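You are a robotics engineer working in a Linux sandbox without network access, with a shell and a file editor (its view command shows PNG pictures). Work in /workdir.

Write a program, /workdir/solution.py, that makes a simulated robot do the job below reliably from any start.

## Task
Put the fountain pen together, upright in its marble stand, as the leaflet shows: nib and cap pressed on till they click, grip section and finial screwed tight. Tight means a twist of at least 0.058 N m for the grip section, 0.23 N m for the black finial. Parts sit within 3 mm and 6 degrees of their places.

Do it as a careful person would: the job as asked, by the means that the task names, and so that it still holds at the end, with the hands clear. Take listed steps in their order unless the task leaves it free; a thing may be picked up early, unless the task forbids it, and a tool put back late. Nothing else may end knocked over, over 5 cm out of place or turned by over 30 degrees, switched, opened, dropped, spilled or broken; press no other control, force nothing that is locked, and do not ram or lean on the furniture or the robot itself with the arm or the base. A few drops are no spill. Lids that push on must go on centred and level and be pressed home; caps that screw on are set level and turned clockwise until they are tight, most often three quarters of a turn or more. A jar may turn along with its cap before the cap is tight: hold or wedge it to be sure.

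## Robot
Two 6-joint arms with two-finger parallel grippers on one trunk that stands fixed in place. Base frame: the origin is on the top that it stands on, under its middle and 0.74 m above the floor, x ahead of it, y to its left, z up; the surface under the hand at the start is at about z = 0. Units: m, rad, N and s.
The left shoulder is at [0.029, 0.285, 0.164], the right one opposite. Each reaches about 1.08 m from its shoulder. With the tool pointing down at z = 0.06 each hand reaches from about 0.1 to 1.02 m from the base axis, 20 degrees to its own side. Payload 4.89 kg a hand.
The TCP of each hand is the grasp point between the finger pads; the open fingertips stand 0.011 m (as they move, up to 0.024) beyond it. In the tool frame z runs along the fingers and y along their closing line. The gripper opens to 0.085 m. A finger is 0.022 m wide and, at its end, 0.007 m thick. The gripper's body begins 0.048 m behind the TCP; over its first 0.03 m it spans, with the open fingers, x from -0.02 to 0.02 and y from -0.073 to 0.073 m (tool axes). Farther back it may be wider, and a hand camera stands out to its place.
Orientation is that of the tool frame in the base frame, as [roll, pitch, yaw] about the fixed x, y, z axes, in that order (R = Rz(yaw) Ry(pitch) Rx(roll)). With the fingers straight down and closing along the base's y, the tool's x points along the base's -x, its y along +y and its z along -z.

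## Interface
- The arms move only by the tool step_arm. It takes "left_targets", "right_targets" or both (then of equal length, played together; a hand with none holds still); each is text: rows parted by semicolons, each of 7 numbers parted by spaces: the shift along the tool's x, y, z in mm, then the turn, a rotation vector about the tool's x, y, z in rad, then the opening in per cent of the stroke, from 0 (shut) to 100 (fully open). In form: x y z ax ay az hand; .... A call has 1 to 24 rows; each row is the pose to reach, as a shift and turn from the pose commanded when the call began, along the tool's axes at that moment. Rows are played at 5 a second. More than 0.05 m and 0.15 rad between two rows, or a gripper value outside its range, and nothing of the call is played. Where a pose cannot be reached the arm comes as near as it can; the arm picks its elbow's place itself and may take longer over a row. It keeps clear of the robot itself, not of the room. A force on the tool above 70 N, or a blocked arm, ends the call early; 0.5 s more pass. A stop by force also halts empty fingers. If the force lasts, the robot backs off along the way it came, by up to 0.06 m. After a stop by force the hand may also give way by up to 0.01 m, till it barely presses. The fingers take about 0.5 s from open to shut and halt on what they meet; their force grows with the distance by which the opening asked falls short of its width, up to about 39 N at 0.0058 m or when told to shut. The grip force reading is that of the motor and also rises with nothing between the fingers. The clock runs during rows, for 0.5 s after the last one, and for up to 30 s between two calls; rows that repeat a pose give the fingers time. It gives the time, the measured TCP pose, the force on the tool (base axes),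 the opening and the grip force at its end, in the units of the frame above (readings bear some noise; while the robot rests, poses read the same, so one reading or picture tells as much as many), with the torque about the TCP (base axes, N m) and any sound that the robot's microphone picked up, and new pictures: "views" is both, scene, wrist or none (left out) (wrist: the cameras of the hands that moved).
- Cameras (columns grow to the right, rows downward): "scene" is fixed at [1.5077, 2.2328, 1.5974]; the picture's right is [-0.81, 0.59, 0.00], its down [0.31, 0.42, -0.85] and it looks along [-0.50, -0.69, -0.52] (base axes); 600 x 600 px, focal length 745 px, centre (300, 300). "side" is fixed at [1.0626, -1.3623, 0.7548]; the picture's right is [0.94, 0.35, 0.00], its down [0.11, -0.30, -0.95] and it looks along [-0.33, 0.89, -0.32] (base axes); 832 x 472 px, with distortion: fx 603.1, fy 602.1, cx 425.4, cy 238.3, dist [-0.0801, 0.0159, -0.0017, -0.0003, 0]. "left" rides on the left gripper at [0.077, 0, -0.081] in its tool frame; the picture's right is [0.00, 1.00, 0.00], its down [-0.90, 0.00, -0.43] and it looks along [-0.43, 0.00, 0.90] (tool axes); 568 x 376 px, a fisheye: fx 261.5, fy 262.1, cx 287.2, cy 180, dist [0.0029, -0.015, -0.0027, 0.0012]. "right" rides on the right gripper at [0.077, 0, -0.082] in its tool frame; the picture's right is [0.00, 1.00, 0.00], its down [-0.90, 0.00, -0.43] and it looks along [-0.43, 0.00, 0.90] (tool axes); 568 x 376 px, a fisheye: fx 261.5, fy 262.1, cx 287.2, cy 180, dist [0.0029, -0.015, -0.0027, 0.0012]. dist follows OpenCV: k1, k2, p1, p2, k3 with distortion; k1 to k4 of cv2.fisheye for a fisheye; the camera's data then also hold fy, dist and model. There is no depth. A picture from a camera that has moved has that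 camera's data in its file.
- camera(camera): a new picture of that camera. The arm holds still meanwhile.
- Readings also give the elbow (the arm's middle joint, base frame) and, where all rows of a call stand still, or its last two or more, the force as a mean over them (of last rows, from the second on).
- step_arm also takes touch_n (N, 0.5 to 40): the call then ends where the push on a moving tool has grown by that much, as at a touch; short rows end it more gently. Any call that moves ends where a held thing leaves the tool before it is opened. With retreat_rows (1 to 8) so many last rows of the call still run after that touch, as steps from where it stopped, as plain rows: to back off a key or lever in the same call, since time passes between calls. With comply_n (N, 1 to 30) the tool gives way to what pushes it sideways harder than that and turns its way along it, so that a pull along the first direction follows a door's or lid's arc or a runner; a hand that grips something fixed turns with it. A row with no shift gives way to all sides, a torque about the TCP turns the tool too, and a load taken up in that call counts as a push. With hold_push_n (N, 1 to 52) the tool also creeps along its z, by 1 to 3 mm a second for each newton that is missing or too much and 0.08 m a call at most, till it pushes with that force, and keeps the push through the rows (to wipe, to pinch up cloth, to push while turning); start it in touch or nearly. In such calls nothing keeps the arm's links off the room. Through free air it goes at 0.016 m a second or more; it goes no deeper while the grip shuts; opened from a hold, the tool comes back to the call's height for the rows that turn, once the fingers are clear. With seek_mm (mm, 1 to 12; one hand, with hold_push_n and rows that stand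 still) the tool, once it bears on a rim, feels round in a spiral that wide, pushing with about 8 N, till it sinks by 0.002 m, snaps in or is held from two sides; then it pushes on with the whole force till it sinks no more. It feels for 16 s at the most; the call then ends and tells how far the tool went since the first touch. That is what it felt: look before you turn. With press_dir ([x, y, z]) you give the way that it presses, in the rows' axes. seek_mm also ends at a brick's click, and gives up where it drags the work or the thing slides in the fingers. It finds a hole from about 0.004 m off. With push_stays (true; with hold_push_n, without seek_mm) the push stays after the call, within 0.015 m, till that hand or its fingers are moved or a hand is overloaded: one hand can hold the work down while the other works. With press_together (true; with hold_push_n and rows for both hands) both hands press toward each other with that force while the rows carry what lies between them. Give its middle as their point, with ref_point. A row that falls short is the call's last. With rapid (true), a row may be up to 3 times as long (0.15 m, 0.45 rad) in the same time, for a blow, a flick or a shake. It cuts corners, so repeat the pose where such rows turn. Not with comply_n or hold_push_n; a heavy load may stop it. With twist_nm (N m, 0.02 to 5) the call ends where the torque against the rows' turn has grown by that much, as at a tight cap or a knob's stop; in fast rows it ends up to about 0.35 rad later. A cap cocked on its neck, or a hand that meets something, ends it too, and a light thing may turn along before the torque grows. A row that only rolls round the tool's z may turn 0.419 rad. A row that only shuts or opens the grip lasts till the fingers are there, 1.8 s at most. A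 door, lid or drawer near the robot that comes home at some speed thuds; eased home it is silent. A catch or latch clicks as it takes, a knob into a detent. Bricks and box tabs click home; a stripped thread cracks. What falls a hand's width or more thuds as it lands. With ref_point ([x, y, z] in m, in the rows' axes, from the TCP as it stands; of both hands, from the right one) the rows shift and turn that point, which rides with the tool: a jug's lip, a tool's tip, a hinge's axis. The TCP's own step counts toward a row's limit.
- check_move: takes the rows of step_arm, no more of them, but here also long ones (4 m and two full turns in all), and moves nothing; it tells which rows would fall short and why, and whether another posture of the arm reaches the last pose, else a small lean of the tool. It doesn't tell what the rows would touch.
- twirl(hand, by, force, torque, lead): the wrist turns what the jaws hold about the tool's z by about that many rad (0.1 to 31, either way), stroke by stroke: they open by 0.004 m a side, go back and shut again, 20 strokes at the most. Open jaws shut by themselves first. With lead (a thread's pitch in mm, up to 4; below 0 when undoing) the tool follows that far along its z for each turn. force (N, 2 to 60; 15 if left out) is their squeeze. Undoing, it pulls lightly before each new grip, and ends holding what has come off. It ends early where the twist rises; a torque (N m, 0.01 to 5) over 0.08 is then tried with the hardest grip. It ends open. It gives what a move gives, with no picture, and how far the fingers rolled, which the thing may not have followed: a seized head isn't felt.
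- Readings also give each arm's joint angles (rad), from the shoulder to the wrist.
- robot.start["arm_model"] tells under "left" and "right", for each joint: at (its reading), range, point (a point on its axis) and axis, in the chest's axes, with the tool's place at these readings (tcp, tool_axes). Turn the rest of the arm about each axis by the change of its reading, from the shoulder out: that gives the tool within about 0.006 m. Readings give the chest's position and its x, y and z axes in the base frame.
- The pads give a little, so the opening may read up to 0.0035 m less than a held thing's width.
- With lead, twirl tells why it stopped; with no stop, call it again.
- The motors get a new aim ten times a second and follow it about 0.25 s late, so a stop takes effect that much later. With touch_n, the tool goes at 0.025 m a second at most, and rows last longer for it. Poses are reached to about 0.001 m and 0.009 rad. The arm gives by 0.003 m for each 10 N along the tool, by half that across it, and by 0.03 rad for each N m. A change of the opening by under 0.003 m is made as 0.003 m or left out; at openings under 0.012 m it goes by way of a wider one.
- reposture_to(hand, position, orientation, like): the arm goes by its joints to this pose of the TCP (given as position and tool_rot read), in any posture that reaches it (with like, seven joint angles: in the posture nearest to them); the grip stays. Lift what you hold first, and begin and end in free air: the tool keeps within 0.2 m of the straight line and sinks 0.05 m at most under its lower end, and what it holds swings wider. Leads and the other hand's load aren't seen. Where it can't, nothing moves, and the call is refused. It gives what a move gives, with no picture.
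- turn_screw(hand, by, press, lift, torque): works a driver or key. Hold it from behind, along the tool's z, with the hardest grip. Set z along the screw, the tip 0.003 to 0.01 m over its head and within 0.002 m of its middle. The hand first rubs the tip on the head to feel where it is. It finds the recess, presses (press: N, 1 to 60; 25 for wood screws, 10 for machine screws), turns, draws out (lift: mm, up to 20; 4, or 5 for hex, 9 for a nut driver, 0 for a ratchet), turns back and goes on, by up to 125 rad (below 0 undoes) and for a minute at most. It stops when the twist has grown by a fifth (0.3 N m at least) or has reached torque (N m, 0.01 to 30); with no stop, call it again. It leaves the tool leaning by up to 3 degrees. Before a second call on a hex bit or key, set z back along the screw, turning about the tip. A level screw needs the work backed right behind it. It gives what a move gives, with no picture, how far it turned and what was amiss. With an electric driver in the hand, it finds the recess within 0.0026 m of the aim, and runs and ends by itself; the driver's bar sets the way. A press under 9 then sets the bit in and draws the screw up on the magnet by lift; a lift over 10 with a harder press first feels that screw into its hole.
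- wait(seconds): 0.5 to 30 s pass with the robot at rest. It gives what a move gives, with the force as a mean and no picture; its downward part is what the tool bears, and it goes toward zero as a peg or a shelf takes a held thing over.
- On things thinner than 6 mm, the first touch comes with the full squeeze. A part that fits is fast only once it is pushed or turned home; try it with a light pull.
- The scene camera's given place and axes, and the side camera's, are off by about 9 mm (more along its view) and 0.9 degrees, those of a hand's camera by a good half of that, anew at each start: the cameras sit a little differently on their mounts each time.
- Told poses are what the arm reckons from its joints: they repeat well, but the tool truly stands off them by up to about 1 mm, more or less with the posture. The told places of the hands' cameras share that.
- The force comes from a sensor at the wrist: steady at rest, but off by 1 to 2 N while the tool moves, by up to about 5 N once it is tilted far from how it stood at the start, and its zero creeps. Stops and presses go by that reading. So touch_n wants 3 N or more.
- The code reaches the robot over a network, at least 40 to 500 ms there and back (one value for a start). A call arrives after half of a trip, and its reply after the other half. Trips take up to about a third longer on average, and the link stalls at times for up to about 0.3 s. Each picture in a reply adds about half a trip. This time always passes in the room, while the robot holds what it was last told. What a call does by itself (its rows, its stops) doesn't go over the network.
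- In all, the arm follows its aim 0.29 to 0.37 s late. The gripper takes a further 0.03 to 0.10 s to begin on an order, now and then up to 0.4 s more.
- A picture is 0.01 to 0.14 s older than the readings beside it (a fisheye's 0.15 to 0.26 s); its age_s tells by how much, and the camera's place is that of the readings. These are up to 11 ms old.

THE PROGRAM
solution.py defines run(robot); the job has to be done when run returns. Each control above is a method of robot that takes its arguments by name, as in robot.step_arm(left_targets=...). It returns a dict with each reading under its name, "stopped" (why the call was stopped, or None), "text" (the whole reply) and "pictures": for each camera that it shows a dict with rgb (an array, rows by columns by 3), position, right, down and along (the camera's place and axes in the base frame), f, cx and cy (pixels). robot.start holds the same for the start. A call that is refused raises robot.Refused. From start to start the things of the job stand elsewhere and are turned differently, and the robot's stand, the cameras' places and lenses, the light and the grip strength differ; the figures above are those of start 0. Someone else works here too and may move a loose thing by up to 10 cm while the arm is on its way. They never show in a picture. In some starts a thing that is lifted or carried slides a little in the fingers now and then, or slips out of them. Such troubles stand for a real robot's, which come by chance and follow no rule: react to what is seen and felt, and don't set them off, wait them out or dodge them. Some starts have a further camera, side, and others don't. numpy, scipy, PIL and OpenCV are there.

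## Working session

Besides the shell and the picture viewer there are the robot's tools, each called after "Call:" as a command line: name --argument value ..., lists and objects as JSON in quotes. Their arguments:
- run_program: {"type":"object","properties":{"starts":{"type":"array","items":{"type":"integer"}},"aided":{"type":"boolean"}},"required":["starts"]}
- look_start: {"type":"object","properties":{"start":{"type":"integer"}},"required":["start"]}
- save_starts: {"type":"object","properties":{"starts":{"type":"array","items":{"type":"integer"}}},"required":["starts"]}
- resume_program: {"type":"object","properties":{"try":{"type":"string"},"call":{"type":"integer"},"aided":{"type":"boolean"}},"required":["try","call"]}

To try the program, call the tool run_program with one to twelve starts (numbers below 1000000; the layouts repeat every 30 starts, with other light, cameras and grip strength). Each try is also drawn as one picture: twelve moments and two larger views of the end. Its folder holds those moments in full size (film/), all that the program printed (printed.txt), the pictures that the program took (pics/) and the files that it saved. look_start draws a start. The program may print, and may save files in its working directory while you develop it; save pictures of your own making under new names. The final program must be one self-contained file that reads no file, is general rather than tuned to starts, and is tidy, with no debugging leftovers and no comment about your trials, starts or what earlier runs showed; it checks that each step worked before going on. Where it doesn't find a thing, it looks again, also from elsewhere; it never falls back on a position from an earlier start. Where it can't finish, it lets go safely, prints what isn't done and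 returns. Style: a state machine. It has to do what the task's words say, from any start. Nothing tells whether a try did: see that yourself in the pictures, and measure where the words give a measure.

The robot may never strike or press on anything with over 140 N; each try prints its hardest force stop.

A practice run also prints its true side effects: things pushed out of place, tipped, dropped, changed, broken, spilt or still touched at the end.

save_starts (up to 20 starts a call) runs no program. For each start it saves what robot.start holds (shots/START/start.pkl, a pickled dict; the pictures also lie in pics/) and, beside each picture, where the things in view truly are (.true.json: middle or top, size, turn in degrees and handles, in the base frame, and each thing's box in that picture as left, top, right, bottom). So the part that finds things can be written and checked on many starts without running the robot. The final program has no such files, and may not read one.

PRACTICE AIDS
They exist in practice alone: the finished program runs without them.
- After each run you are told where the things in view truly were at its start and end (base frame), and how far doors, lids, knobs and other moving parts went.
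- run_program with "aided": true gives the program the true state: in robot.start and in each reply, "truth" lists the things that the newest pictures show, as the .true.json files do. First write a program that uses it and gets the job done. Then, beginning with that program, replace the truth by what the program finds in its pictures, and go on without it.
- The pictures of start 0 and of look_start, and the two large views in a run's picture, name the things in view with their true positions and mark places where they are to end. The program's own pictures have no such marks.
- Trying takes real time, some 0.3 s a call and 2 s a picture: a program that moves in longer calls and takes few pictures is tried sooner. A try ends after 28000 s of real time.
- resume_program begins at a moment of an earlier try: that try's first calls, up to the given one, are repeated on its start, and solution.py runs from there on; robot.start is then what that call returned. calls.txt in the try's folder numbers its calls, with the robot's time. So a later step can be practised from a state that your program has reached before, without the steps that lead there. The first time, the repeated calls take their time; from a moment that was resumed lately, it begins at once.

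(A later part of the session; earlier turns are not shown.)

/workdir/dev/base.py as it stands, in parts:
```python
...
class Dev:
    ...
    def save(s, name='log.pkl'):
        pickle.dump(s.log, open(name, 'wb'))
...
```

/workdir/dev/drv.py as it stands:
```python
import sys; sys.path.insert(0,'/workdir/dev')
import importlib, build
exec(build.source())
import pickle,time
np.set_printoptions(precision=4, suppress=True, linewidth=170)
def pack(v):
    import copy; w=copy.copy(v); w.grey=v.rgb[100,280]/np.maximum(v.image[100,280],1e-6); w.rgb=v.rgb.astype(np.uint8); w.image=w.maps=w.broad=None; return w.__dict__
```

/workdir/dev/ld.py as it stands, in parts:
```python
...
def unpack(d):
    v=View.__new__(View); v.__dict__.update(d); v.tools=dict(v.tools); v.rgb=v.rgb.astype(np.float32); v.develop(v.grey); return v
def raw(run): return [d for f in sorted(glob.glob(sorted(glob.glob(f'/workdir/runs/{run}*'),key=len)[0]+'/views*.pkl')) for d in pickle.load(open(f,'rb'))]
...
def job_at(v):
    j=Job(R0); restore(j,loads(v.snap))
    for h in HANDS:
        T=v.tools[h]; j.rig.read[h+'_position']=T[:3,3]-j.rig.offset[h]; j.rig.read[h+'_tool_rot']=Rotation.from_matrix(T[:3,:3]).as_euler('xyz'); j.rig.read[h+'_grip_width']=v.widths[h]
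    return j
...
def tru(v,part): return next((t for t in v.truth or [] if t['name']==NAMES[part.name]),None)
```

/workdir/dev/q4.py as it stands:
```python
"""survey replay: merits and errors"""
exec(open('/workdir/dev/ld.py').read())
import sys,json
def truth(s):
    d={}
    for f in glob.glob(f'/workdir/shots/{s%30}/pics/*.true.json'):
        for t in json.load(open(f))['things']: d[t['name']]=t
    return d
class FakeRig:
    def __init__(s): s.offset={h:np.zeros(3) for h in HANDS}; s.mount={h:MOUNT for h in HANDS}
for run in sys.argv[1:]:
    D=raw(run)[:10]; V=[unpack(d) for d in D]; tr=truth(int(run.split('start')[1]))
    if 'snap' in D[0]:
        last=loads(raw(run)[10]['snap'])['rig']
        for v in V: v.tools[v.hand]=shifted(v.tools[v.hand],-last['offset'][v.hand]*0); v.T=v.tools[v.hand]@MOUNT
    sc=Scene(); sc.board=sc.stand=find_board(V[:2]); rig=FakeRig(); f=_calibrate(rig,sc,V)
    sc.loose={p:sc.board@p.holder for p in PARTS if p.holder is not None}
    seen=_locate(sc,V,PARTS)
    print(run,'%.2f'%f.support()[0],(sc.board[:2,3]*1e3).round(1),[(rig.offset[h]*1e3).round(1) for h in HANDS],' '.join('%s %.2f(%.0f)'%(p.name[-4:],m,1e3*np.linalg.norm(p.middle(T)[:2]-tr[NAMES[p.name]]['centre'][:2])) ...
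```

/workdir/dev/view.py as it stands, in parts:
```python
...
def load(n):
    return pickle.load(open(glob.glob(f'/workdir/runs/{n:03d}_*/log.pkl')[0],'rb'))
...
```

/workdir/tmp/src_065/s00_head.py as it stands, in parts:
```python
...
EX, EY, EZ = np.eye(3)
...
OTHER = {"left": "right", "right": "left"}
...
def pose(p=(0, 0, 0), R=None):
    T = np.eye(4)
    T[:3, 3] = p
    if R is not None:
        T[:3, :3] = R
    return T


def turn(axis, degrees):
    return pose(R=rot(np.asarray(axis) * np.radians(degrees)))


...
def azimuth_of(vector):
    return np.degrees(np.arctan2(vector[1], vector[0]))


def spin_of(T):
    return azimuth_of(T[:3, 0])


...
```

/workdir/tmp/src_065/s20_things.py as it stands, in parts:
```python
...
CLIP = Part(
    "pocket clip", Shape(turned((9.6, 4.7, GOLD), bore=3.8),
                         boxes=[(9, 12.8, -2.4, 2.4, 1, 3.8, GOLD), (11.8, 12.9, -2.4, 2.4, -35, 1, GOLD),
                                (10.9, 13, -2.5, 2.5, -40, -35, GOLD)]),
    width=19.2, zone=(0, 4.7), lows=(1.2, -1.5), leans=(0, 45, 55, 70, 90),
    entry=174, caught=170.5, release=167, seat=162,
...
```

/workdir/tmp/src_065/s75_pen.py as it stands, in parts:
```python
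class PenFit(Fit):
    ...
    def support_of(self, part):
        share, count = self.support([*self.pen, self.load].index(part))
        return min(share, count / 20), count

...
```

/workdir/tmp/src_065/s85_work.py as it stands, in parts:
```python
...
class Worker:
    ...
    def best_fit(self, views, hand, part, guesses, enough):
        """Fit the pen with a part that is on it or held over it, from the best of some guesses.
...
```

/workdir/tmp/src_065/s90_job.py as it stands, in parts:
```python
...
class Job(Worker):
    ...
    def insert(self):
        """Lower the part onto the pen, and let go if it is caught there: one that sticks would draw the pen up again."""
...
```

```bash
cd /workdir; cat dev/view.py | head -60; cat > tmp/v1.py <<'E'
import sys,json,numpy as np,cv2
from PIL import Image
run=sys.argv[1]; names=sys.argv[2].split(); 
import glob
def proj(j,p):
    R=np.array([j['right'],j['down'],j['along']]); l=R@(np.array(p)-j['position']); r=np.hypot(*l[:2]); th=np.arctan2(r,l[2])
    return np.array([j['cx'],j['cy']])+np.array([j['f'],j['fy']])*l[:2]*th/r, np.linalg.norm(l)
c=[float(x) for x in sys.argv[3].split()]
out=[]
for n in names:
    f=glob.glob(f'/workdir/runs/{run}/pics/{n}_*.png')[0]; j=json.load(open(f[:-3]+'json')); im=np.array(Image.open(f).convert('RGB'))
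    p,d=proj(j,c); r=0.045*261/d; s=150/r
    M=np.array([[s,0,150-s*p[0]],[0,s,150-s*p[1]]]); z=cv2.warpAffine(im,M,(300,300),flags=cv2.INTER_CUBIC)
    az=np.degrees(np.arctan2(j['position'][1]-c[1],j['position'][0]-c[0]))
    cv2.putText(z,'%s az%.0f d%.0f'%(n,az,d*1e3),(3,14),0,0.5,(255,0,0),1); out.append(z)
while len(out)%5: out.append(out[0]*0)
Image.fromarray(np.vstack([np.hstack(out[i:i+5]) for i in range(0,len(out),5)])).save('/workdir/tmp/o.png')
E
python - <<'E'
import json
for n in ('519_left','520_right','609_left','610_right','512_left','513_right','525_left','526_right'):
    j=json.load(open(f'/workdir/runs/065_start123/pics/{n}.json')); print(n,j['position'],j['along'])
E
grep -n "stand" /workdir/truth.txt | head -5; ls shots | head -50 | tr '\n' ' '; python - <<'E'
import json
print([ (t['name'],t['centre']) for t in json.load(open('/workdir/shots/3/pics/000_scene.true.json')) if 'stand' in t['name']])
E
```

```text
import pickle,numpy as np,cv2,glob
from PIL import Image
def load(n):
    return pickle.load(open(glob.glob(f'/workdir/runs/{n:03d}_*/log.pkl')[0],'rb'))
def sheet(ims,cols,name='a',labels=None):
    h=max(i.shape[0] for i in ims); w=max(i.shape[1] for i in ims)
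    rows=(len(ims)+cols-1)//cols
    W=np.zeros((rows*h,cols*w,3),np.uint8)
    for k,i in enumerate(ims):
        if i.ndim==2: i=np.dstack([i]*3)
        i=np.ascontiguousarray(i).astype(np.uint8).copy()
        if labels: cv2.putText(i,str(labels[k]),(3,14),cv2.FONT_HERSHEY_SIMPLEX,0.45,(255,255,0),1,cv2.LINE_AA)
        W[k//cols*h:k//cols*h+i.shape[0],k%cols*w:k%cols*w+i.shape[1]]=i
    Image.fromarray(W).save(f'/workdir/tmp/{name}.png')
def zoom(im,c,r,s,ry=None):
    ry=ry or r
    M=np.array([[s,0,s*(r-c[0])],[0,s,s*(ry-c[1])]],float)
    return cv2.warpAffine(im,M,(int(2*r*s),int(2*ry*s)),flags=cv2.INTER_CUBIC)
def gam(im,g=0.6): return (255*(im/255.)**g).astype(np.uint8)
519_left [0.5848, -0.0063, 0.2012] [-0.8569, -0.2748, -0.4361]
520_right [0.3891, -0.0898, 0.3207] [0.3722, 0.2203, -0.9016]
609_left [0.5644, -0.0491, 0.1758] [-0.8852, 0.2927, -0.3615]
610_right [0.3889, -0.0897, 0.314] [0.3686, 0.2118, -0.9052]
512_left [0.5641, -0.0492, 0.1767] [-0.8838, 0.2945, -0.3637]
513_right [0.3889, -0.0894, 0.3206] [0.3677, 0.2178, -0.9041]
525_left [0.5458, -0.0202, 0.2019] [-0.8553, -0.2774, -0.4376]
526_right [0.3891, -0.0898, 0.3207] [0.3722, 0.2202, -0.9016]
9:   marble pen stand       [0.505, 0.0, 0.035] [0.1, 0.08, 0.052] 90.0 0 [0.009, 0.061] {}
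21:   marble pen stand       [0.505, -0.05, 0.035] [0.1, 0.08, 0.052] 90.0 0 [0.009, 0.061] {}
32:   marble pen stand       [0.455, 0.0, 0.035] [0.1, 0.08, 0.052] 90.0 0 [0.009, 0.061] {}
44:   marble pen stand       [0.455, -0.05, 0.035] [0.1, 0.08, 0.052] 90.0 0 [0.009, 0.061] {}
56:   marble pen stand       [0.505, 0.05, 0.035] [0.1, 0.08, 0.052] 90.0 0 [0.009, 0.061] {}
0 1 10 11 12 13 14 15 16 17 18 19 2 20 21 22 23 24 25 26 27 28 29 3 4 5 6 7 8 9 Traceback (most recent call last):
  File "<stdin>", line 2, in <module>
TypeError: string indices must be integers, not 'str'
```

```bash
cd /workdir; python tmp/v1.py 065_start123 "415 419 439 440 475 476 485 486 497 498 501 502 512 519 525 553 581 609 610 513" "0.455 -0.05 0.16"
```

```text
(no output)
```

View /workdir/tmp/o.png

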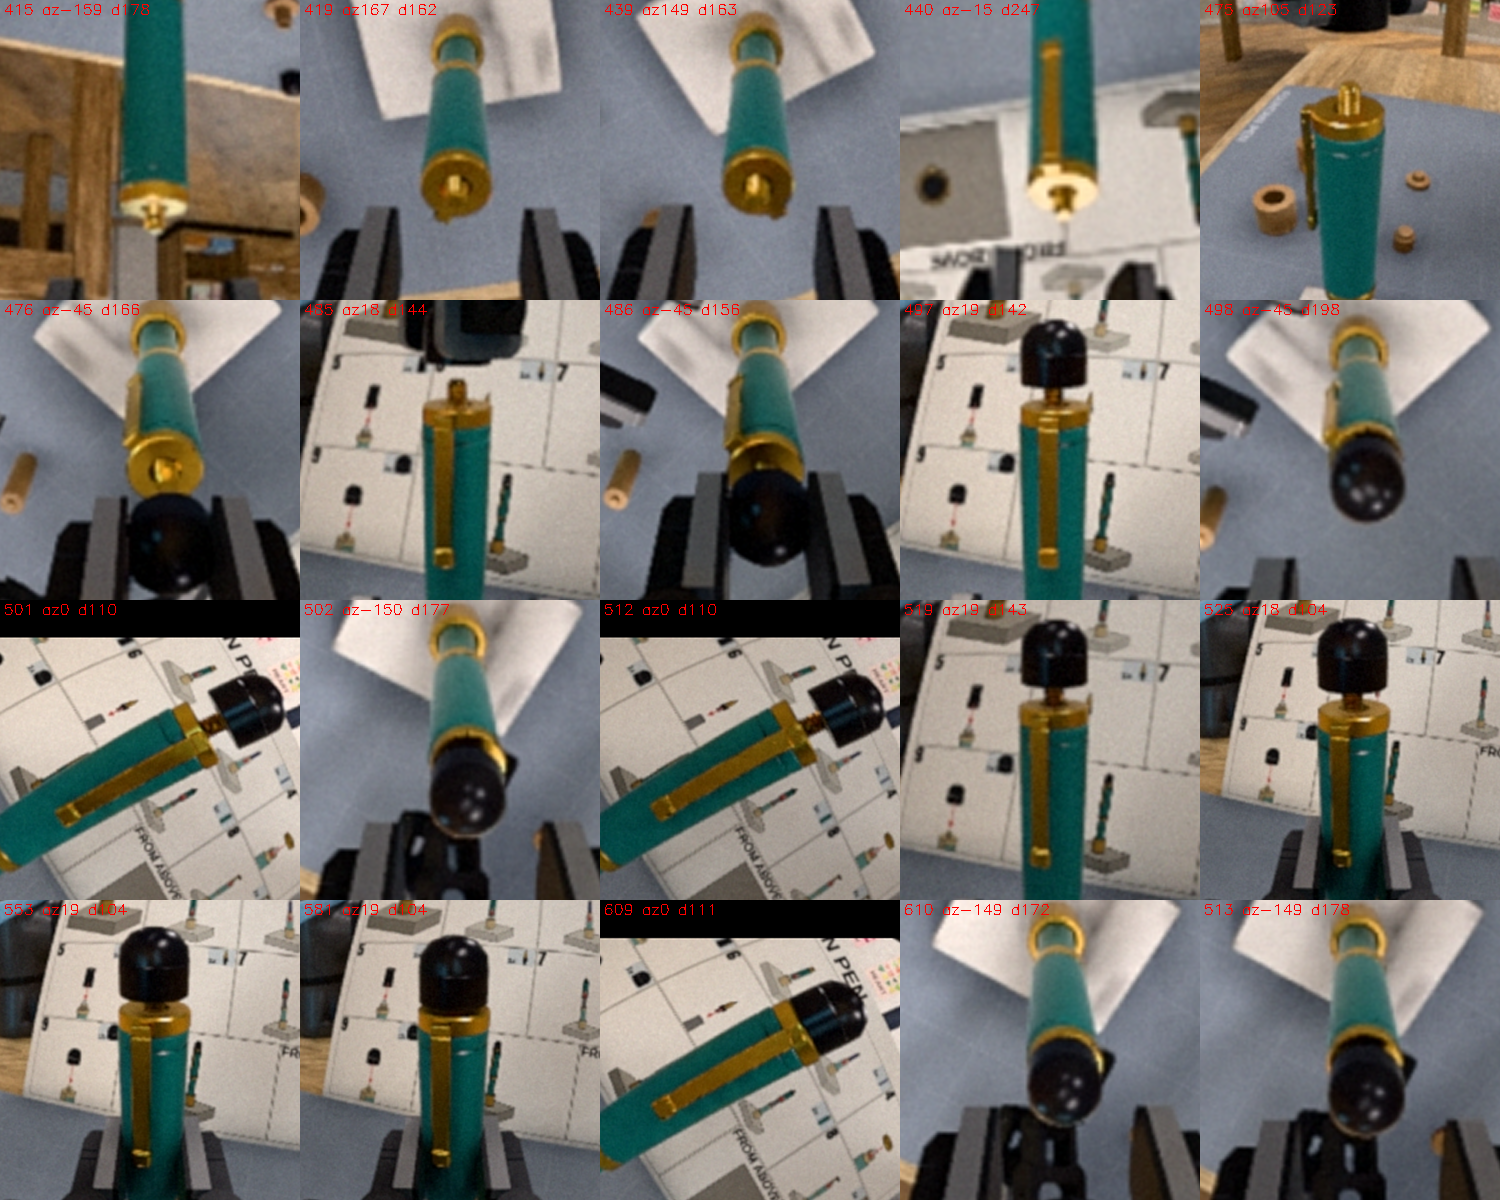

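```bash
cd /workdir; sed -i 's/r=0.045\*261/r=float(sys.argv[4])*261/' tmp/v1.py; python tmp/v1.py 065_start123 "293 294 300 301 319 320 334 335 353 354 357 358" "0.455 -0.05 0.15" 0.02
```

```text
(no output)
```

View /workdir/tmp/o.png

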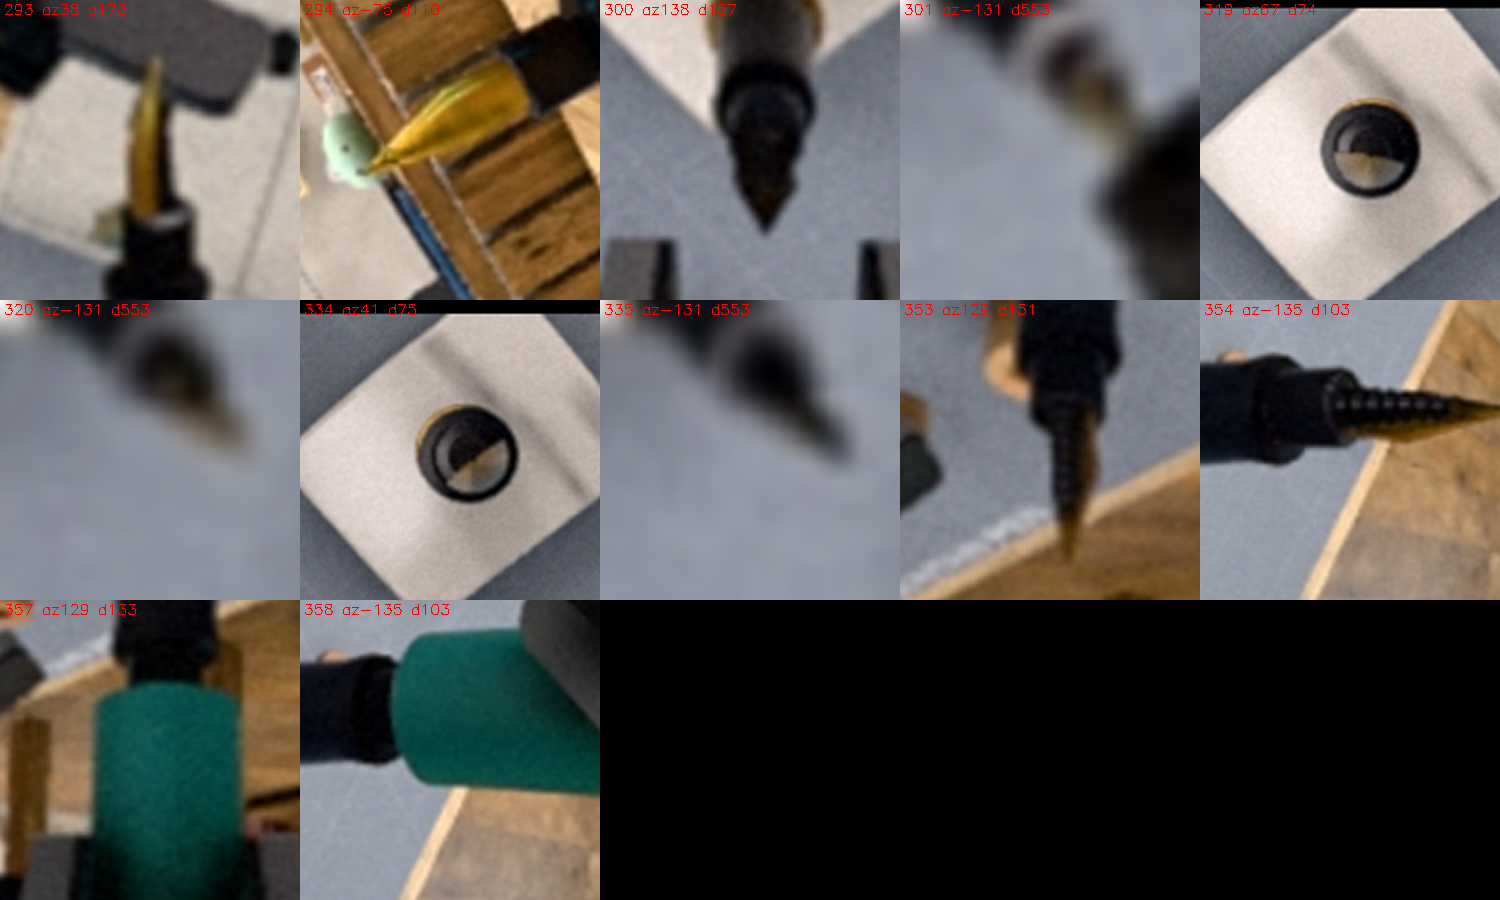

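```bash
cd /workdir; ls runs/065_start122/pics | grep png | tr '\n' ' ' | tail -c 700; echo; python tmp/q4.py 056 052 | sed 's/.*FAC \([^|]*\)| FIN/FAC \1| FIN/' | cut -c1-200
```

```text
g 364_right.png 367_left.png 370_left.png 373_left.png 382_left.png 383_right.png 387_left.png 388_right.png 399_left.png 400_right.png 404_left.png 405_right.png 424_left.png 426_left.png 429_left.png 438_left.png 439_right.png 442_left.png 443_right.png 458_left.png 459_right.png 462_left.png 463_right.png 479_left.png 480_right.png 483_left.png 485_left.png 488_left.png 497_left.png 498_right.png 501_left.png 502_right.png 506_left.png 507_right.png 523_left.png 524_right.png 528_left.png 529_right.png 545_left.png 546_right.png 552_left.png 553_right.png 562_left.png 563_right.png 585_left.png 586_right.png 605_left.png 606_right.png 633_left.png 634_right.png 649_left.png 650_right.png 
FAC 0/0 | FIN 0/0 ALI 0/0 VER 0/0 REF 0/0 HOL 0/0 SCR 0/0>-1/0>-1/-1 SQU -4/-4>0/1
FAC 1/-30>1/0 | FIN 1/0 ALI 1/0 | FIN 1/0 ALI 1/0 | FIN 1/0 ALI 1/0 | FIN 1/0 ALI 1/0 VER 1/0 REF 1/0 HOL 1/0 SCR 1/-2>0/-3>-1/-4 SQU -9/-13>4/0
FAC 1/11>1/0 | FIN 1/0 ALI 1/0 VER 1/0 REF 1/0 HOL 1/0 SCR 1/0>1/1>2/1 SQU 2/1
FAC 0/9>0/0 | FIN 0/0 ALI 0/0 VER 0/-1 REF 0/-1 HOL 0/-1 SCR 0/-1 SQU -18/-19>1/0
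FAC 0/-2 | FIN 0/-2 ALI 0/-2 VER 1/-2 REF 1/-2 HOL 1/-2 SCR 1/-1>1/0>2/0 SQU 2/0
FAC 1/0 | FIN 1/0 ALI 1/0 VER 14/6 REF 14/6>14/1 HOL 14/1 SCR 14/1>14/0 SQU 12/-3>15/0
FAC 0/154>0/45>0/0 | FIN 0/0 ALI 0/0 VER 0/0 REF 0/0>0/2 HOL 0/2 SCR 0/2>0/1 SQU -3/-2>0/1
FAC -1/105>-1/15>-1/1 | FIN -1/1 | FIN -1/1 ALI -1/1 VER -1/-1 REF -1/-1 HOL -1/-1 SCR -1/-1>0/0 SQU 1/0
FAC 0/11>0/-1 | FIN 0/-1 ALI 0/-1 VER 0/-1 REF 0/-1>0/-4>0/-6 HOL 0/-6 SCR 0/-5>1/-5 SQU 1/-5>6/0
FAC -1/-15>-1/0 | FIN -1/0 ALI -1/0 VER -1/0 REF -1/0 HOL -1/0 SCR -1/0>-2/0 SQU -14/-13>-1/0
FAC -1/1 | FIN -1/1 ALI -1/1 VER -1/1 REF -1/1 HOL -1/1 SCR -1/1>-2/0 SQU -4/-2>-2/0
FAC 0/-30>0/1 | FIN 0/1 ALI 0/1 VER 14/-4 REF 14/-4>14/2 HOL 14/2 SCR 14/0>13/-1>12/-2 SQU 6/-9>16/1
```

```bash
cd /workdir; python tmp/v1.py 065_start122 "479 480 497 498 506 507 523 524 528 529 545 546 552 553 562 563 585 586 605 606 633 634 649 650" "0.455 0.0 0.16" 0.045
```

```text
(no output)
```

View /workdir/tmp/o.png

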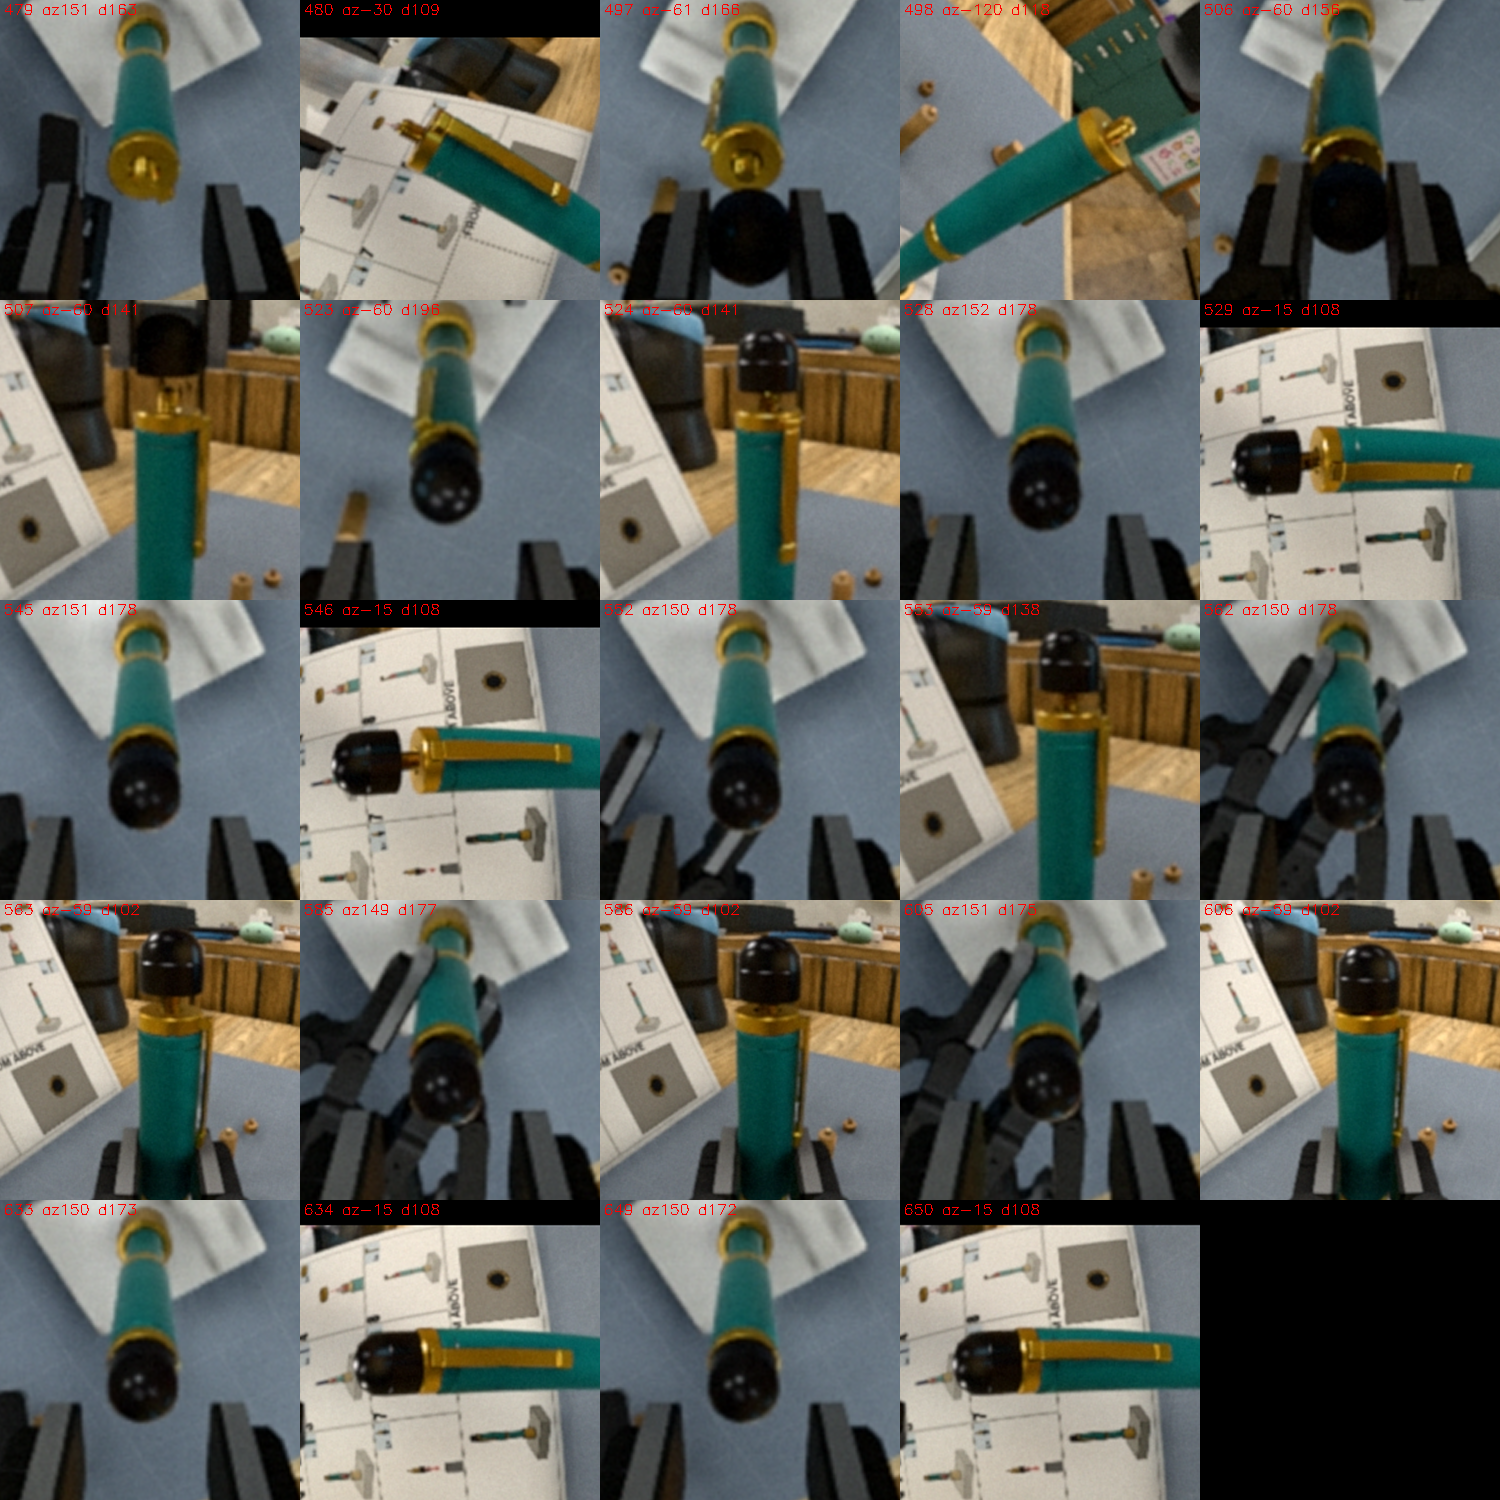

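```bash
cd /workdir
cat > tmp/q6.py <<'E'
import sys; sys.path.insert(0,'/workdir/dev')
from ld import *
w=lambda a:(a+180)%360-180
for run in sys.argv[1:]:
    R=[d for d in raw(run) if d['tag'] in('nial SCREW','nial HOLD','nial REFACE','nial SQUARE')]
    out=[]
    for a,b in zip(R[::2],R[1::2]):
        V=[unpack(a),unpack(b)]; j=job_at(V[1]); t=[tru(v,CLIP) for v in V]; t=t[0] or t[1]
        if t is None: continue
        hand=j.hand if a['tag']!='nial HOLD' else OTHER[j.hand]
        base=j.scene.pen[CLIP]
        f=j.best_fit(V,hand,CLIP,[pose(CLIP.seat*EZ)@turn(EZ,s) for s in(0,15,-15)],1)
        az=[w(azimuth_of(v.T[:3,3]-j.scene.stand[:3,3])) for v in V]
        out.append('%s %d:%+.1f(%.2f)'%(a['tag'][5:8],w(t['yaw']-90),w(spin_of(f.axis@f.pen[CLIP])-t['yaw']+90),f.support_of(CLIP)[0]))
        if a['tag']=='nial SCREW': az_=az
    print(run,'az %.0f %.0f'%tuple(az_),' '.join(out),flush=True)
E
cd dev; nproc; (python ../tmp/q6.py 064_start102 064_start103 064_start111 064_start114 064_start116 > ../tmp/o1.txt 2>&1 &  python ../tmp/q6.py 064_start119 064_start81 064_start92 064_start93 064_start97 > ../tmp/o2.txt 2>&1; wait); cat ../tmp/o1.txt ../tmp/o2.txt
```

```text
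2
064_start102 az 167 -25 REF -1:+0.4(0.84) HOL -1:-0.5(0.95) SCR -1:-0.4(0.84) SCR -2:-0.5(0.80) SCR -2:-1.3(0.80) SQU -13:+0.1(0.89) SQU 0:-0.8(0.87)
064_start103 az 163 -22 REF 0:-1.7(0.79) HOL 0:-0.8(0.91) SCR 0:-0.5(0.85) SCR 0:-0.2(0.83) SCR 1:-1.0(0.87) SQU 2:-0.1(0.84)
064_start111 az 62 -149 REF -1:+0.2(0.84) HOL -1:+3.9(0.85) SCR -1:+1.6(0.82) SCR -1:+0.8(0.79) SCR -1:-0.2(0.82) SQU -9:+0.9(0.90) SQU -1:+1.1(0.92)
064_start114 az 151 -60 REF 0:+0.1(0.91) HOL 0:-3.5(0.79) SCR 8:-2.7(0.75) SCR 7:-3.3(0.83) SCR 7:-0.8(0.88) SQU 9:+0.3(0.90) SQU 1:-1.3(0.90)
064_start116 az 154 -21 REF 0:+0.1(0.82) HOL 0:-0.1(0.92) SCR 0:-1.2(0.83) SCR 1:-1.6(0.80) SCR 1:-1.0(0.86) SQU 4:-0.6(0.85) SQU 0:+0.3(0.86)
064_start119 az 157 -25 REF 4:+0.7(0.78) REF 0:-0.6(0.81) HOL 0:-1.5(0.94) SCR 0:-1.1(0.84) SCR 1:-2.1(0.82) SCR 1:-2.3(0.83) SQU 4:-0.7(0.79) SQU 0:-1.6(0.80)
064_start81 az 58 -153 REF -5:+0.8(0.88) REF -1:+0.3(0.90) HOL -1:+1.2(0.90) SCR -1:+1.7(0.86) SCR -2:+2.1(0.84) SCR -2:+1.6(0.85) SQU -9:+0.5(0.91) SQU -1:+0.3(0.88)
064_start92 az 155 -62 REF -1:+0.3(0.91) HOL -1:-1.2(0.78) SCR -1:-4.2(0.82) SCR -1:-4.8(0.84) SCR -1:-3.0(0.87) SQU -2:-0.0(0.91) SQU 0:+0.6(0.92)
064_start93 az 17 -147 REF 3:-0.9(0.80) HOL 3:+0.4(0.86) SCR 3:-0.2(0.88) SCR 2:+0.9(0.82) SCR 1:+0.3(0.84) SQU -3:-3.0(0.81) SQU 2:-2.3(0.85)
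064_start97 az 163 -22 REF 11:+1.2(0.83) REF -1:-0.6(0.86) HOL -1:-0.7(0.92) SCR -1:-0.8(0.82) SCR -1:-0.5(0.80) SCR -1:-0.6(0.79) SQU -21:+1.9(0.86) SQU -1:-0.3(0.81)
```

```bash
cd /workdir; cat src/s60_plan.py; cat dev/sim.py; cat dev/runsim.sh; cat dev/ed.py
```

```text
# ---------------------------------------------------------------------------
# What is where, and ways for the arms among it
# ---------------------------------------------------------------------------

class Scene:
    """Where things are believed to be.

    site: the board's first pose, from which the surroundings are reckoned;
    loose: the poses of parts that lie about; pen: those of parts on the stand, in its frame;
    held: for a hand, its part and that part's pose in the tool; untouched: the parts that may still
    stand in their holders, even where the pictures leave that in doubt."""

    def __init__(self):
        self.site = self.board = self.stand = None
        self.loose, self.pen, self.held = {}, {}, {}
        self.untouched = {part for part in PARTS if part.holder is not None}

    def move_board(self, board):
        carried = board @ inv(self.board)
        self.board, self.stand = board, carried @ self.stand
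        self.loose.update({part: carried @ T for part, T in self.loose.items()})

    def pegs(self):
        return [(shape, self.board @ T) for shape, T in PEGS]

    def on_stand(self, without=()):
        return [(shape, self.stand @ T) for shape, T in STAND + [(p.shape, T) for p, T in self.pen.items() if p not in without]]

    def lying_about(self, without=()):
        return [(part.shape, T) for part, T in self.loose.items() if part not in without]

    def bodies(self, without=()):
        """The pegs, the stand and the parts that are not in a hand, as (shape, pose)."""
        return self.pegs() + self.on_stand(without) + self.lying_about(without)

    def solids(self, without=(), blanket=0.0):
        """With a blanket, the mat counts as so much higher, for what may lie on it unseen."""
        doubtful = [(part.shape, self.board @ part.holder) for part in PARTS if part in self.untouched and part not in without]
        boxes = [(self.site @ T, half, margin) for T, half, margin in SURROUNDINGS]
        return Solids.of(self.bodies(without) + doubtful, boxes + [(self.board @ MAT_BOX[0], MAT_BOX[1], blanket)])

    def pen_top(self):
        return max(T[2, 3] + part.length for part, T in self.pen.items())

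    def on_axis(self, height, spin=0.0):
        return self.stand @ pose(height * EZ) @ turn(EZ, spin)


class Space:
    """The room that one arm has at an opening, with a load (part, pose in the tool) or without."""

    def __init__(self, rig, hand, solids, width, load=None, other=None):
        self.arm, self.solids, self.other = rig.arms[hand], solids, other
        self.gripper = hand_balls(width)
        if load is not None:
            self.gripper = np.vstack([placed(load[1], load[0].balls), self.gripper])

    def cover(self, q):
        """Balls that cover the links and the gripper, and both as the robot keeps them from its other arm."""
        T, chain = self.arm.forward(q)
        links, gripper = link_balls(chain), placed(T, self.gripper)
        kept = np.vstack([links, gripper])
        kept[FOREARM, 3] += 0.01
        return links, gripper, kept

    def room_at(self, q):
        links, gripper, kept = self.cover(q)
        return min(self.solids.room(np.vstack([links, gripper])), room_between(gripper, links[LONG_LINKS]) - 0.025,
                   self.arm.ahead(q) - 0.16, room_between(kept, self.other) - 0.004)

    def room(self, *poses):
        """The least room at some poses; it is -1 where one is out of reach."""
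        joints = [self.arm.joints(T) for T in poses]
        return -1.0 if any(q is None for q in joints) else min(self.room_at(q) for q in joints)

    def leg(self, a, b, pace=1.0):
        """Joint angles on a straight way, a row apart, slow at both ends."""
        poses = [self.arm.forward(a + t * (b - a))[0] for t in np.linspace(0, 1, 9)]
        steps = [inv(A) @ B for A, B in zip(poses, poses[1:])]
        rows = 8 * max(max(np.linalg.norm(S[:3, 3]) / 0.044, np.linalg.norm(rotvec(S)) / 0.135) for S in steps)
        speeds = np.array([0.25, 0.6] + [1.0] * int(max(rows * pace - 0.5, 0)) + [0.6, 0.25])
        return [a + t * (b - a) for t in np.cumsum(speeds) / speeds.sum()]

    def route(self, start, goal, margin):
        """Poses, a row apart, along a way that keeps a margin except near its ends; None if none is found."""
        ends = [self.arm.joints(start, strict=False), self.arm.joints(goal)]
        if ends[0] is None or ends[1] is None or self.room_at(ends[1]) < 0:
            return None
        slack = [self.room_at(q) - 0.001 for q in ends]

        def clear(q):
            allowed = [room + 0.05 * np.abs(q - end).max() for room, end in zip(slack, ends)]
            return self.room_at(q) >= min(margin, *allowed)

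        def free(corners):
            return all(clear(q) for a, b in zip(corners, corners[1:]) for q in self.leg(a, b, pace=2.5))

        def exits(T, q):
            """(rank, joint angles) at a pose, and at poses drawn up and back from it."""
            drawn = [self.arm.joints(shifted(backed(T, back), up * EZ)) for back, up in ((0, 0.05), (0, 0.11), (0.08, 0.05), (0.1, 0.17))]
            return [(rank, q) for rank, q in enumerate([q] + drawn) if q is not None]

        pairs = itertools.product(exits(start, ends[0]), exits(goal, ends[1]))
        detours = [(a[1], b[1]) for a, b in sorted(pairs, key=lambda pair: pair[0][0] + pair[1][0])]
        chance = np.random.default_rng(0)
        for attempt in range(len(detours) + 100):
            first, last = detours[attempt % len(detours)]
            between = []
            if attempt >= len(detours):
                via = first + chance.uniform(0.2, 0.8) * (last - first) + chance.normal(0, 0.1 + attempt / 250, 6)
                between = [np.clip(via, self.arm.low, self.arm.high)]
            corners = [ends[0], first, *between, last, ends[1]]
            corners = [ends[0]] + [b for a, b in zip(corners, corners[1:]) if np.abs(b - a).max() > 1e-6]
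            if all(clear(q) for q in between) and free(corners):
                way = [self.arm.forward(q)[0] for a, b in zip(corners, corners[1:]) for q in self.leg(a, b)]
                return way or [goal]
        return None


BLANKET = 0.018


class Mover:
    """Takes the hands from place to place."""

    PARKED = {hand: pose([0.32, 0.29 * SIDE[hand], 0.52]) @ aimed(0, 0) for hand in HANDS}

    def __init__(self, rig, scene):
        self.rig, self.scene = rig, scene

    def swept(self, hand, poses, width=None):
        """Balls that cover an arm and its load in some poses."""
        space = Space(self.rig, hand, None, self.rig.width(hand) if width is None else width, self.scene.held.get(hand))
        return np.vstack([space.cover(space.arm.joints(T, strict=False))[2] for T in poses])

    def space(self, hand, width, without=(), other=None, load=None, blanket=0.0):
        """other: balls that cover the other arm; if none are given, it is taken to be parked."""
        if other is None:
            other = self.swept(OTHER[hand], [self.PARKED[OTHER[hand]]], STROKE)
        return Space(self.rig, hand, self.scene.solids(without, blanket), width, load, other)

    def try_go(self, hand, goal, opening=None):
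        """Go to a pose, if there is a free way; the jaws go to an opening meanwhile."""
        rig = self.rig
        opening = rig.opening[hand] if opening is None else opening
        other = self.swept(OTHER[hand], [rig.tool(OTHER[hand])])
        space = self.space(hand, max(opening, rig.width(hand)), other=other, load=self.scene.held.get(hand), blanket=BLANKET)
        way = space.route(rig.tool(hand), goal, 0.015) or space.route(rig.tool(hand), goal, 0.004)
        if way is None:
            return False
        rig.opening[hand] = opening
        stopped = rig.play(hand, way)
        if stopped not in (None, SHORT):
            raise Trouble(f"the {hand} arm was stopped on its way: {stopped}")
        return not stopped

    def go(self, hand, goal, opening=None):
        """The same, with the other arm parked first."""
        return self.make_way(OTHER[hand]) and self.try_go(hand, goal, opening)

    def parked(self, hand):
        return np.linalg.norm((self.rig.tool(hand) - self.PARKED[hand])[:3, 3]) < 0.02

    def park(self, hand):
        return self.parked(hand) or self.try_go(hand, self.PARKED[hand])

    def make_way(self, hand):
        """Park a hand; if the other one shuts it in, that goes first."""
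        return self.park(hand) or (self.park(OTHER[hand]) and self.park(hand))
"""planning-only simulation of the whole job from the true layout: python sim.py flip starts..."""
exec(open('/workdir/dev/ld.py').read())
import sys,json,types
def truth(s):
    d={}
    for f in glob.glob(f'/workdir/shots/{s%30}/pics/*.true.json'):
        for t in json.load(open(f))['things']: d[t['name']]=t
    return d
def true_pose(p,tr,flip=0):
    T=turn(EZ,tr['yaw']+(270 if p is CLIP else 90+flip))@(p.rests[1] if p is CLIP else p.rests[0]); m=p.middle(T)
    return shifted(T,[tr['centre'][0]-m[0],tr['centre'][1]-m[1],MAT_TOP])
class Sim(Job):
    def __init__(s,n,flip,mess=None):
        super().__init__(R0); t=truth(n); sc=s.scene; c=t['marble pen stand']['centre']; sc.site=sc.board=sc.stand=pose([c[0],c[1],MAT_TOP]); s.out=[]; s.nrows=0; s.minroom=(1,'')
        for p in PARTS: sc.loose[p]=sc.board@p.holder if p.holder is not None else true_pose(p,t[NAMES[p.name]],flip)
        if mess: mess(sc)
        rig=s.rig; s.twisted=0
        def rows(hand,steps,openings=None,**o):
            here=rig.tool(hand); T=here@steps[-1]; s.nrows+=len(steps)+3
            for S in steps:
                if rig.arms[hand].joints(here@S) is None: s.out.append('UNREACH:%s %s'%(s.tag,np.round(rig.arms[hand].joints(here@S,False),2))); break
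            rig.read[hand+'_position']=T[:3,3]; rig.read[hand+'_tool_rot']=Rotation.from_matrix(T[:3,:3]).as_euler('xyz')
            if openings: rig.opening[hand]=openings[-1]
            if rig.opening[hand]>0: rig.read[hand+'_grip_width']=rig.opening[hand]
            if 'hold_push_n' in o: rig.heard='snap'
            if 'twist_nm' in o:
                s.twisted+=1
                if s.scene.pen[s.part][2,3]<s.part.seat+0.0019: return 'twist'
        rig.rows=rows; rig.mend_posture=lambda *a:None
        for h in HANDS: rows(h,[inv(rig.tool(h))@s.mover.PARKED[h]])
    def reach(s,hand,tool,**k):
        if s.tag.endswith(('HOLD','STEADY')): s.out.append('H%d/%d/%d'%(azimuth_of(tool[:3,2]),round(angle(tool[:3,2],-EZ)),round(apply(tool,[0,0,finger_tip(.017)-.01])[2]*1e3-9)))
        super().reach(hand,tool,**k)
    def grip(s,hand,width): s.rig.opening[hand]=0; s.rig.read[hand+'_grip_width']=width
    def look(s,hand): return types.SimpleNamespace(T=s.rig.tool(hand)@MOUNT)
    def note(s,*a): return 1
    def take(s,part,g):
        hold=inv(g.tool)@s.scene.loose[part]; s.reach(g.hand,g.tool); s.grip(g.hand,g.width); s.scene.held[g.hand]=part,hold; del s.scene.loose[part]; s.scene.untouched.discard(part); s.rig.shift(g.hand,0.04*EZ)
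        s.out.append('%s%s'%(g.hand[0].upper(),int(g.style[0]) if g.style else '~'))
    def fit_pen(s,hand,part,guesses,enough=0):
        sc=s.scene; P=apply(sc.stand,[0,0,part.entry]); C=[(s.rig.tool(h)@MOUNT)[:3,3] for h in (hand,OTHER[hand])]
        key=s.tag.split()[-1]
        if (key=='ALIGN' and s.visits[State.ALIGN]==2) or (key in('FACE','REFACE','SQUARE') and s.visits[State[key]]==1 and part is not NIB) or key=='PRESS':
            d=np.linalg.norm(C[1]-P); a=angle(C[0]-P,C[1]-P); s.out.append('%s%d/%d%s'%(key[0].lower(),d*100,a,'!!' if d>0.27 or not 35<a<150 else ''))
        pen=dict(sc.pen)
        if part in pen: pen[part]=guesses[0]
        return types.SimpleNamespace(axis=sc.stand,hold=sc.held.get(hand,[0,0])[1],pen=pen,support_of=lambda p:(1,100),mouth_is_filled=lambda:True)
    def go(s):
        state=State.NEXT
        while state is not State.DONE:
            s.tag=(s.part.name[-4:].strip() if s.todo and s.part else '')+' '+state.name
            if state is State.FIND and s.visits[State.FIND]==0: s.out.append('|'+s.part.name[-4:].strip())
            if state in(State.SHOVE,State.GIVE_UP,State.SEARCH): s.out.append(state.name)
            state=s.step(state)
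            if state is State.RECOVER: s.out.append('TROUBLE[%s: %s]'%(s.tag,s.trouble if isinstance(s.trouble,Trouble) else ''.join(traceback.format_exception(s.trouble))[-600:]))
            if s.visits[State.RECOVER]>2: break
if __name__=='__main__':
  for n in map(int,sys.argv[2:]):
    t0=time.time(); s=Sim(n,int(sys.argv[1]))
    with contextlib.redirect_stdout(io.StringIO()): s.go()
    print(n,' '.join(s.out),'rows',s.nrows,'%.0fs'%(time.time()-t0),flush=True)
# runsim.sh flip "a b c" "d e f"
export OMP_NUM_THREADS=1 PYTHONWARNINGS=ignore
timeout 570 python sim.py $1 $2 > ../tmp/sa.txt 2>&1 &
timeout 570 python sim.py $1 $3 > ../tmp/sb.txt 2>&1; wait; cat ../tmp/sa.txt ../tmp/sb.txt | sed 's/ p5[0-9]\/[0-9]*!!//g' | cut -c1-500
def sub(p,old,new):
    p='/workdir/src/'+p if '/' not in p else p
    s=open(p).read(); assert s.count(old)==1,(p,s.count(old),old); open(p,'w').write(s.replace(old,new))
def between(p,a,b,new):
    p='/workdir/src/'+p if '/' not in p else p
    s=open(p).read(); i=s.index(a); j=s.index(b,i) if b else len(s); open(p,'w').write(s[:i]+new+s[j:])
```

```bash
cd /workdir; cat tmp/exp.py | head -80; sed -n 1,60p dev/x3.py; cat dev/rel.py
```

```text
state=State.INSERT
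while state is not State.SCREW: state=j.step(state)
sc=j.scene; hand=j.hand; O=OTHER[hand]; rng=np.random.default_rng(int(time.time())); az=j.team[0]
def Y():
    t={t['name']:t for h in (hand,) for t in rig.call('camera',camera=h)['truth']}
    if any(n not in t for n in (N[0],N[2],N[3],N[4])): t.update({t['name']:t for t in rig.call('camera',camera=O)['truth']})
    return np.array([t[n]['yaw'] if n in t else np.nan for n in N]),[round(t[n]['foot_top_z'][0]*1e3-9) if n in t else None for n in (N[2],N[4])],t.get(N[4],{}).get('tilt')
fit=j.fit_pen(hand,part,[sc.pen[part]]); sc.pen[part]=pose(0.1728*EZ); j.seize(hand,part,az,fit.axis); home=rig.tool(hand)
def at(z,dxy=(0,0)): return shifted(home,[*dxy,z-0.1728])
def height(): return rig.tool(hand)[2,3]-home[2,3]+0.1728
def undo():
    s=rig.rows(hand,[pose([0,0,-0.002]),pose([0,0,-0.004])@turn(EZ,-3),pose([0,0,-0.006]),pose([0,0,-0.009])],touch_n=20)
    return s
print('undo',undo(),Y(),flush=True)
out=open('trials.txt','w')
def trial(mode):
    d=rng.normal(0,0.0004,2)
    if mode!='both': rig.jaws(O,CAP.width+GAPE)
    rig.slide(hand,at(0.178,d)); a=Y(); off=(rig.tool(hand)-home)[:2,3]*1e3
    if a[1][0]!=98 or a[1][1]<175: print('not off',a); return False
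    if mode!='drop':
        rig.shift(hand,(0.1724-height())*EZ,0.002,touch_n=8); b=Y()
        if mode=='held': rig.jaws(O,0)
    else:
        rig.shift(hand,(0.1755-height())*EZ,0.002,touch_n=8); rig.jaws(hand,part.width+GAPE); b=Y()
        if b[1][1]!=173 or b[2]>3: print(mode,'FAILED',a,b); return False
        rig.jaws(O,0); rig.slide(hand,at(0.1728)); rig.jaws(hand,0)
    s=undo()
    print(mode,off.round(1),a[1][1],b[1][1],'kick',w(b[0]-a[0]),'clip',b[0][3],s or '',rig.heard or '',file=out,flush=True)
    if abs(w(b[0][3]-90))>35: print('clip too far round'); return False
    return True
for k in range(60):
    if not trial(['held','drop'][k%2]): break
exec(open('/workdir/dev/job.py').read())
N=['pen barrel','teal pen cap','pocket clip','black finial']
def w(a): return (a+180)%360-180
def tweak(j):
    rig,sc,step,S=j.rig,j.scene,j.step,dict(n=0,end=False); rng=np.random.default_rng(int(time.time()*1e3)%100000); out=open('trials.txt','w'); part=FINIAL
    def loop():
        hand=j.hand; O=OTHER[hand]; az=j.team[0]
        def Y():
            t={t['name']:t for t in rig.call('camera',camera=hand)['truth']}
            if any(n not in t for n in N): t.update({t['name']:t for t in rig.call('camera',camera=O)['truth']})
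            return np.array([t[n]['yaw'] if n in t else np.nan for n in N]),[round(t[n]['foot_top_z'][0]*1e3-9) if n in t else 0 for n in (N[1],N[3])],t.get(N[3],{}).get('tilt',0)
        fit=j.fit_pen(hand,part,[sc.pen[part]]); sc.pen[part]=pose(0.1728*EZ); j.seize(hand,part,az,fit.axis); home=rig.tool(hand)
        at=lambda z,dxy=(0,0): shifted(home,[*dxy,z-0.1728])
        height=lambda: rig.tool(hand)[2,3]-home[2,3]+0.1728
        while True:
            mode='both' if S['n']<45 else 'held'; S['n']+=1
            rig.rows(hand,[pose([0,0,-0.002]),pose([0,0,-0.004])@turn(EZ,-3),pose([0,0,-0.006]),pose([0,0,-0.009])],touch_n=20)
            mode=='both' or rig.jaws(O,CAP.width+GAPE); rig.slide(hand,at(0.178,0.001*heading(rng.uniform(0,360))[:2])); a=Y(); off=(rig.tool(hand)-home)[:2,3]*1e3
            rig.shift(hand,(0.1724-height())*EZ,0.002,touch_n=8)
            if mode=='drop': rig.jaws(hand,part.width+GAPE)
            b=Y(); k=w(b[0]-a[0]); bad=a[1][1]<175 or b[1][1]>174 or b[2]>6 or rig.heard=='pop'
            print(mode,*off.round(1),a[1],b[1],b[2],'kick',*k,'rel',w(b[0][1]-b[0][0]),'BAD' if bad else '',rig.heard or '',file=out,flush=True)
            S['end']=bad or abs(k[1]-k[0])>4 or S['n']>=70
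            if S['end'] or abs(w(b[0][2]-90))>14: break
            if mode!='both': rig.jaws(O,0)
            if mode=='drop': rig.slide(hand,at(0.1728)); rig.jaws(hand,0)
        j.release(hand,part); j.let_go(O,CAP.width+2*GAPE,0.04)
        for s in (State.REFACE,State.HOLD,State.VERIFY): j.visits[s]=0
        return State.VERIFY if bad else State.REFACE
    def hooked(state):
        if state is State.SCREW and j.part is FINIAL and not S['end']:
            j.full.append(('nial TRIALS',j.n,b'')); j.say('TRIALS',j.n)
            try: return loop()
            except Trouble as e: S['end']=True; j.say('  trial trouble',e); return State.RECOVER
        return State.DONE if S['end'] else step(state)
    j.step=hooked
run=make(resume=('056_start88',467),tweak=tweak)
"""relative yaws over a run: grip-barrel, nib-grip, cap-grip, clip-cap, finial-cap"""
import pickle,sys,glob
def w(a): return (a+180)%360-180
for run in sys.argv[1:]:
    V=pickle.load(open(glob.glob(f'/workdir/runs/{run}/truths.pkl')[0],'rb')); cur={}; print(run)
    for a,b,start in (('grip section','pen barrel','tion VERIFY'),('gold nib','grip section','nib FACE'),('teal pen cap','grip section','cap PRESS'),('pocket clip','teal pen cap','clip VERIFY'),('black finial','teal pen cap','nial VERIFY')):
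        on=False; last=None; out=[]
        for d in V:
            on=on or d['tag']==start
            t={t['name']:t for t in d['truth'] or []}
            if on and a in t and b in t:
                k=w(t[a]['yaw']-t[b]['yaw'])
                if last is None or abs(w(k-last))>1.5: out.append('%s#%d %.0f'%(d['tag'],d['n'],k)); last=k
        print('   ',a[-4:],' | '.join(out))
```

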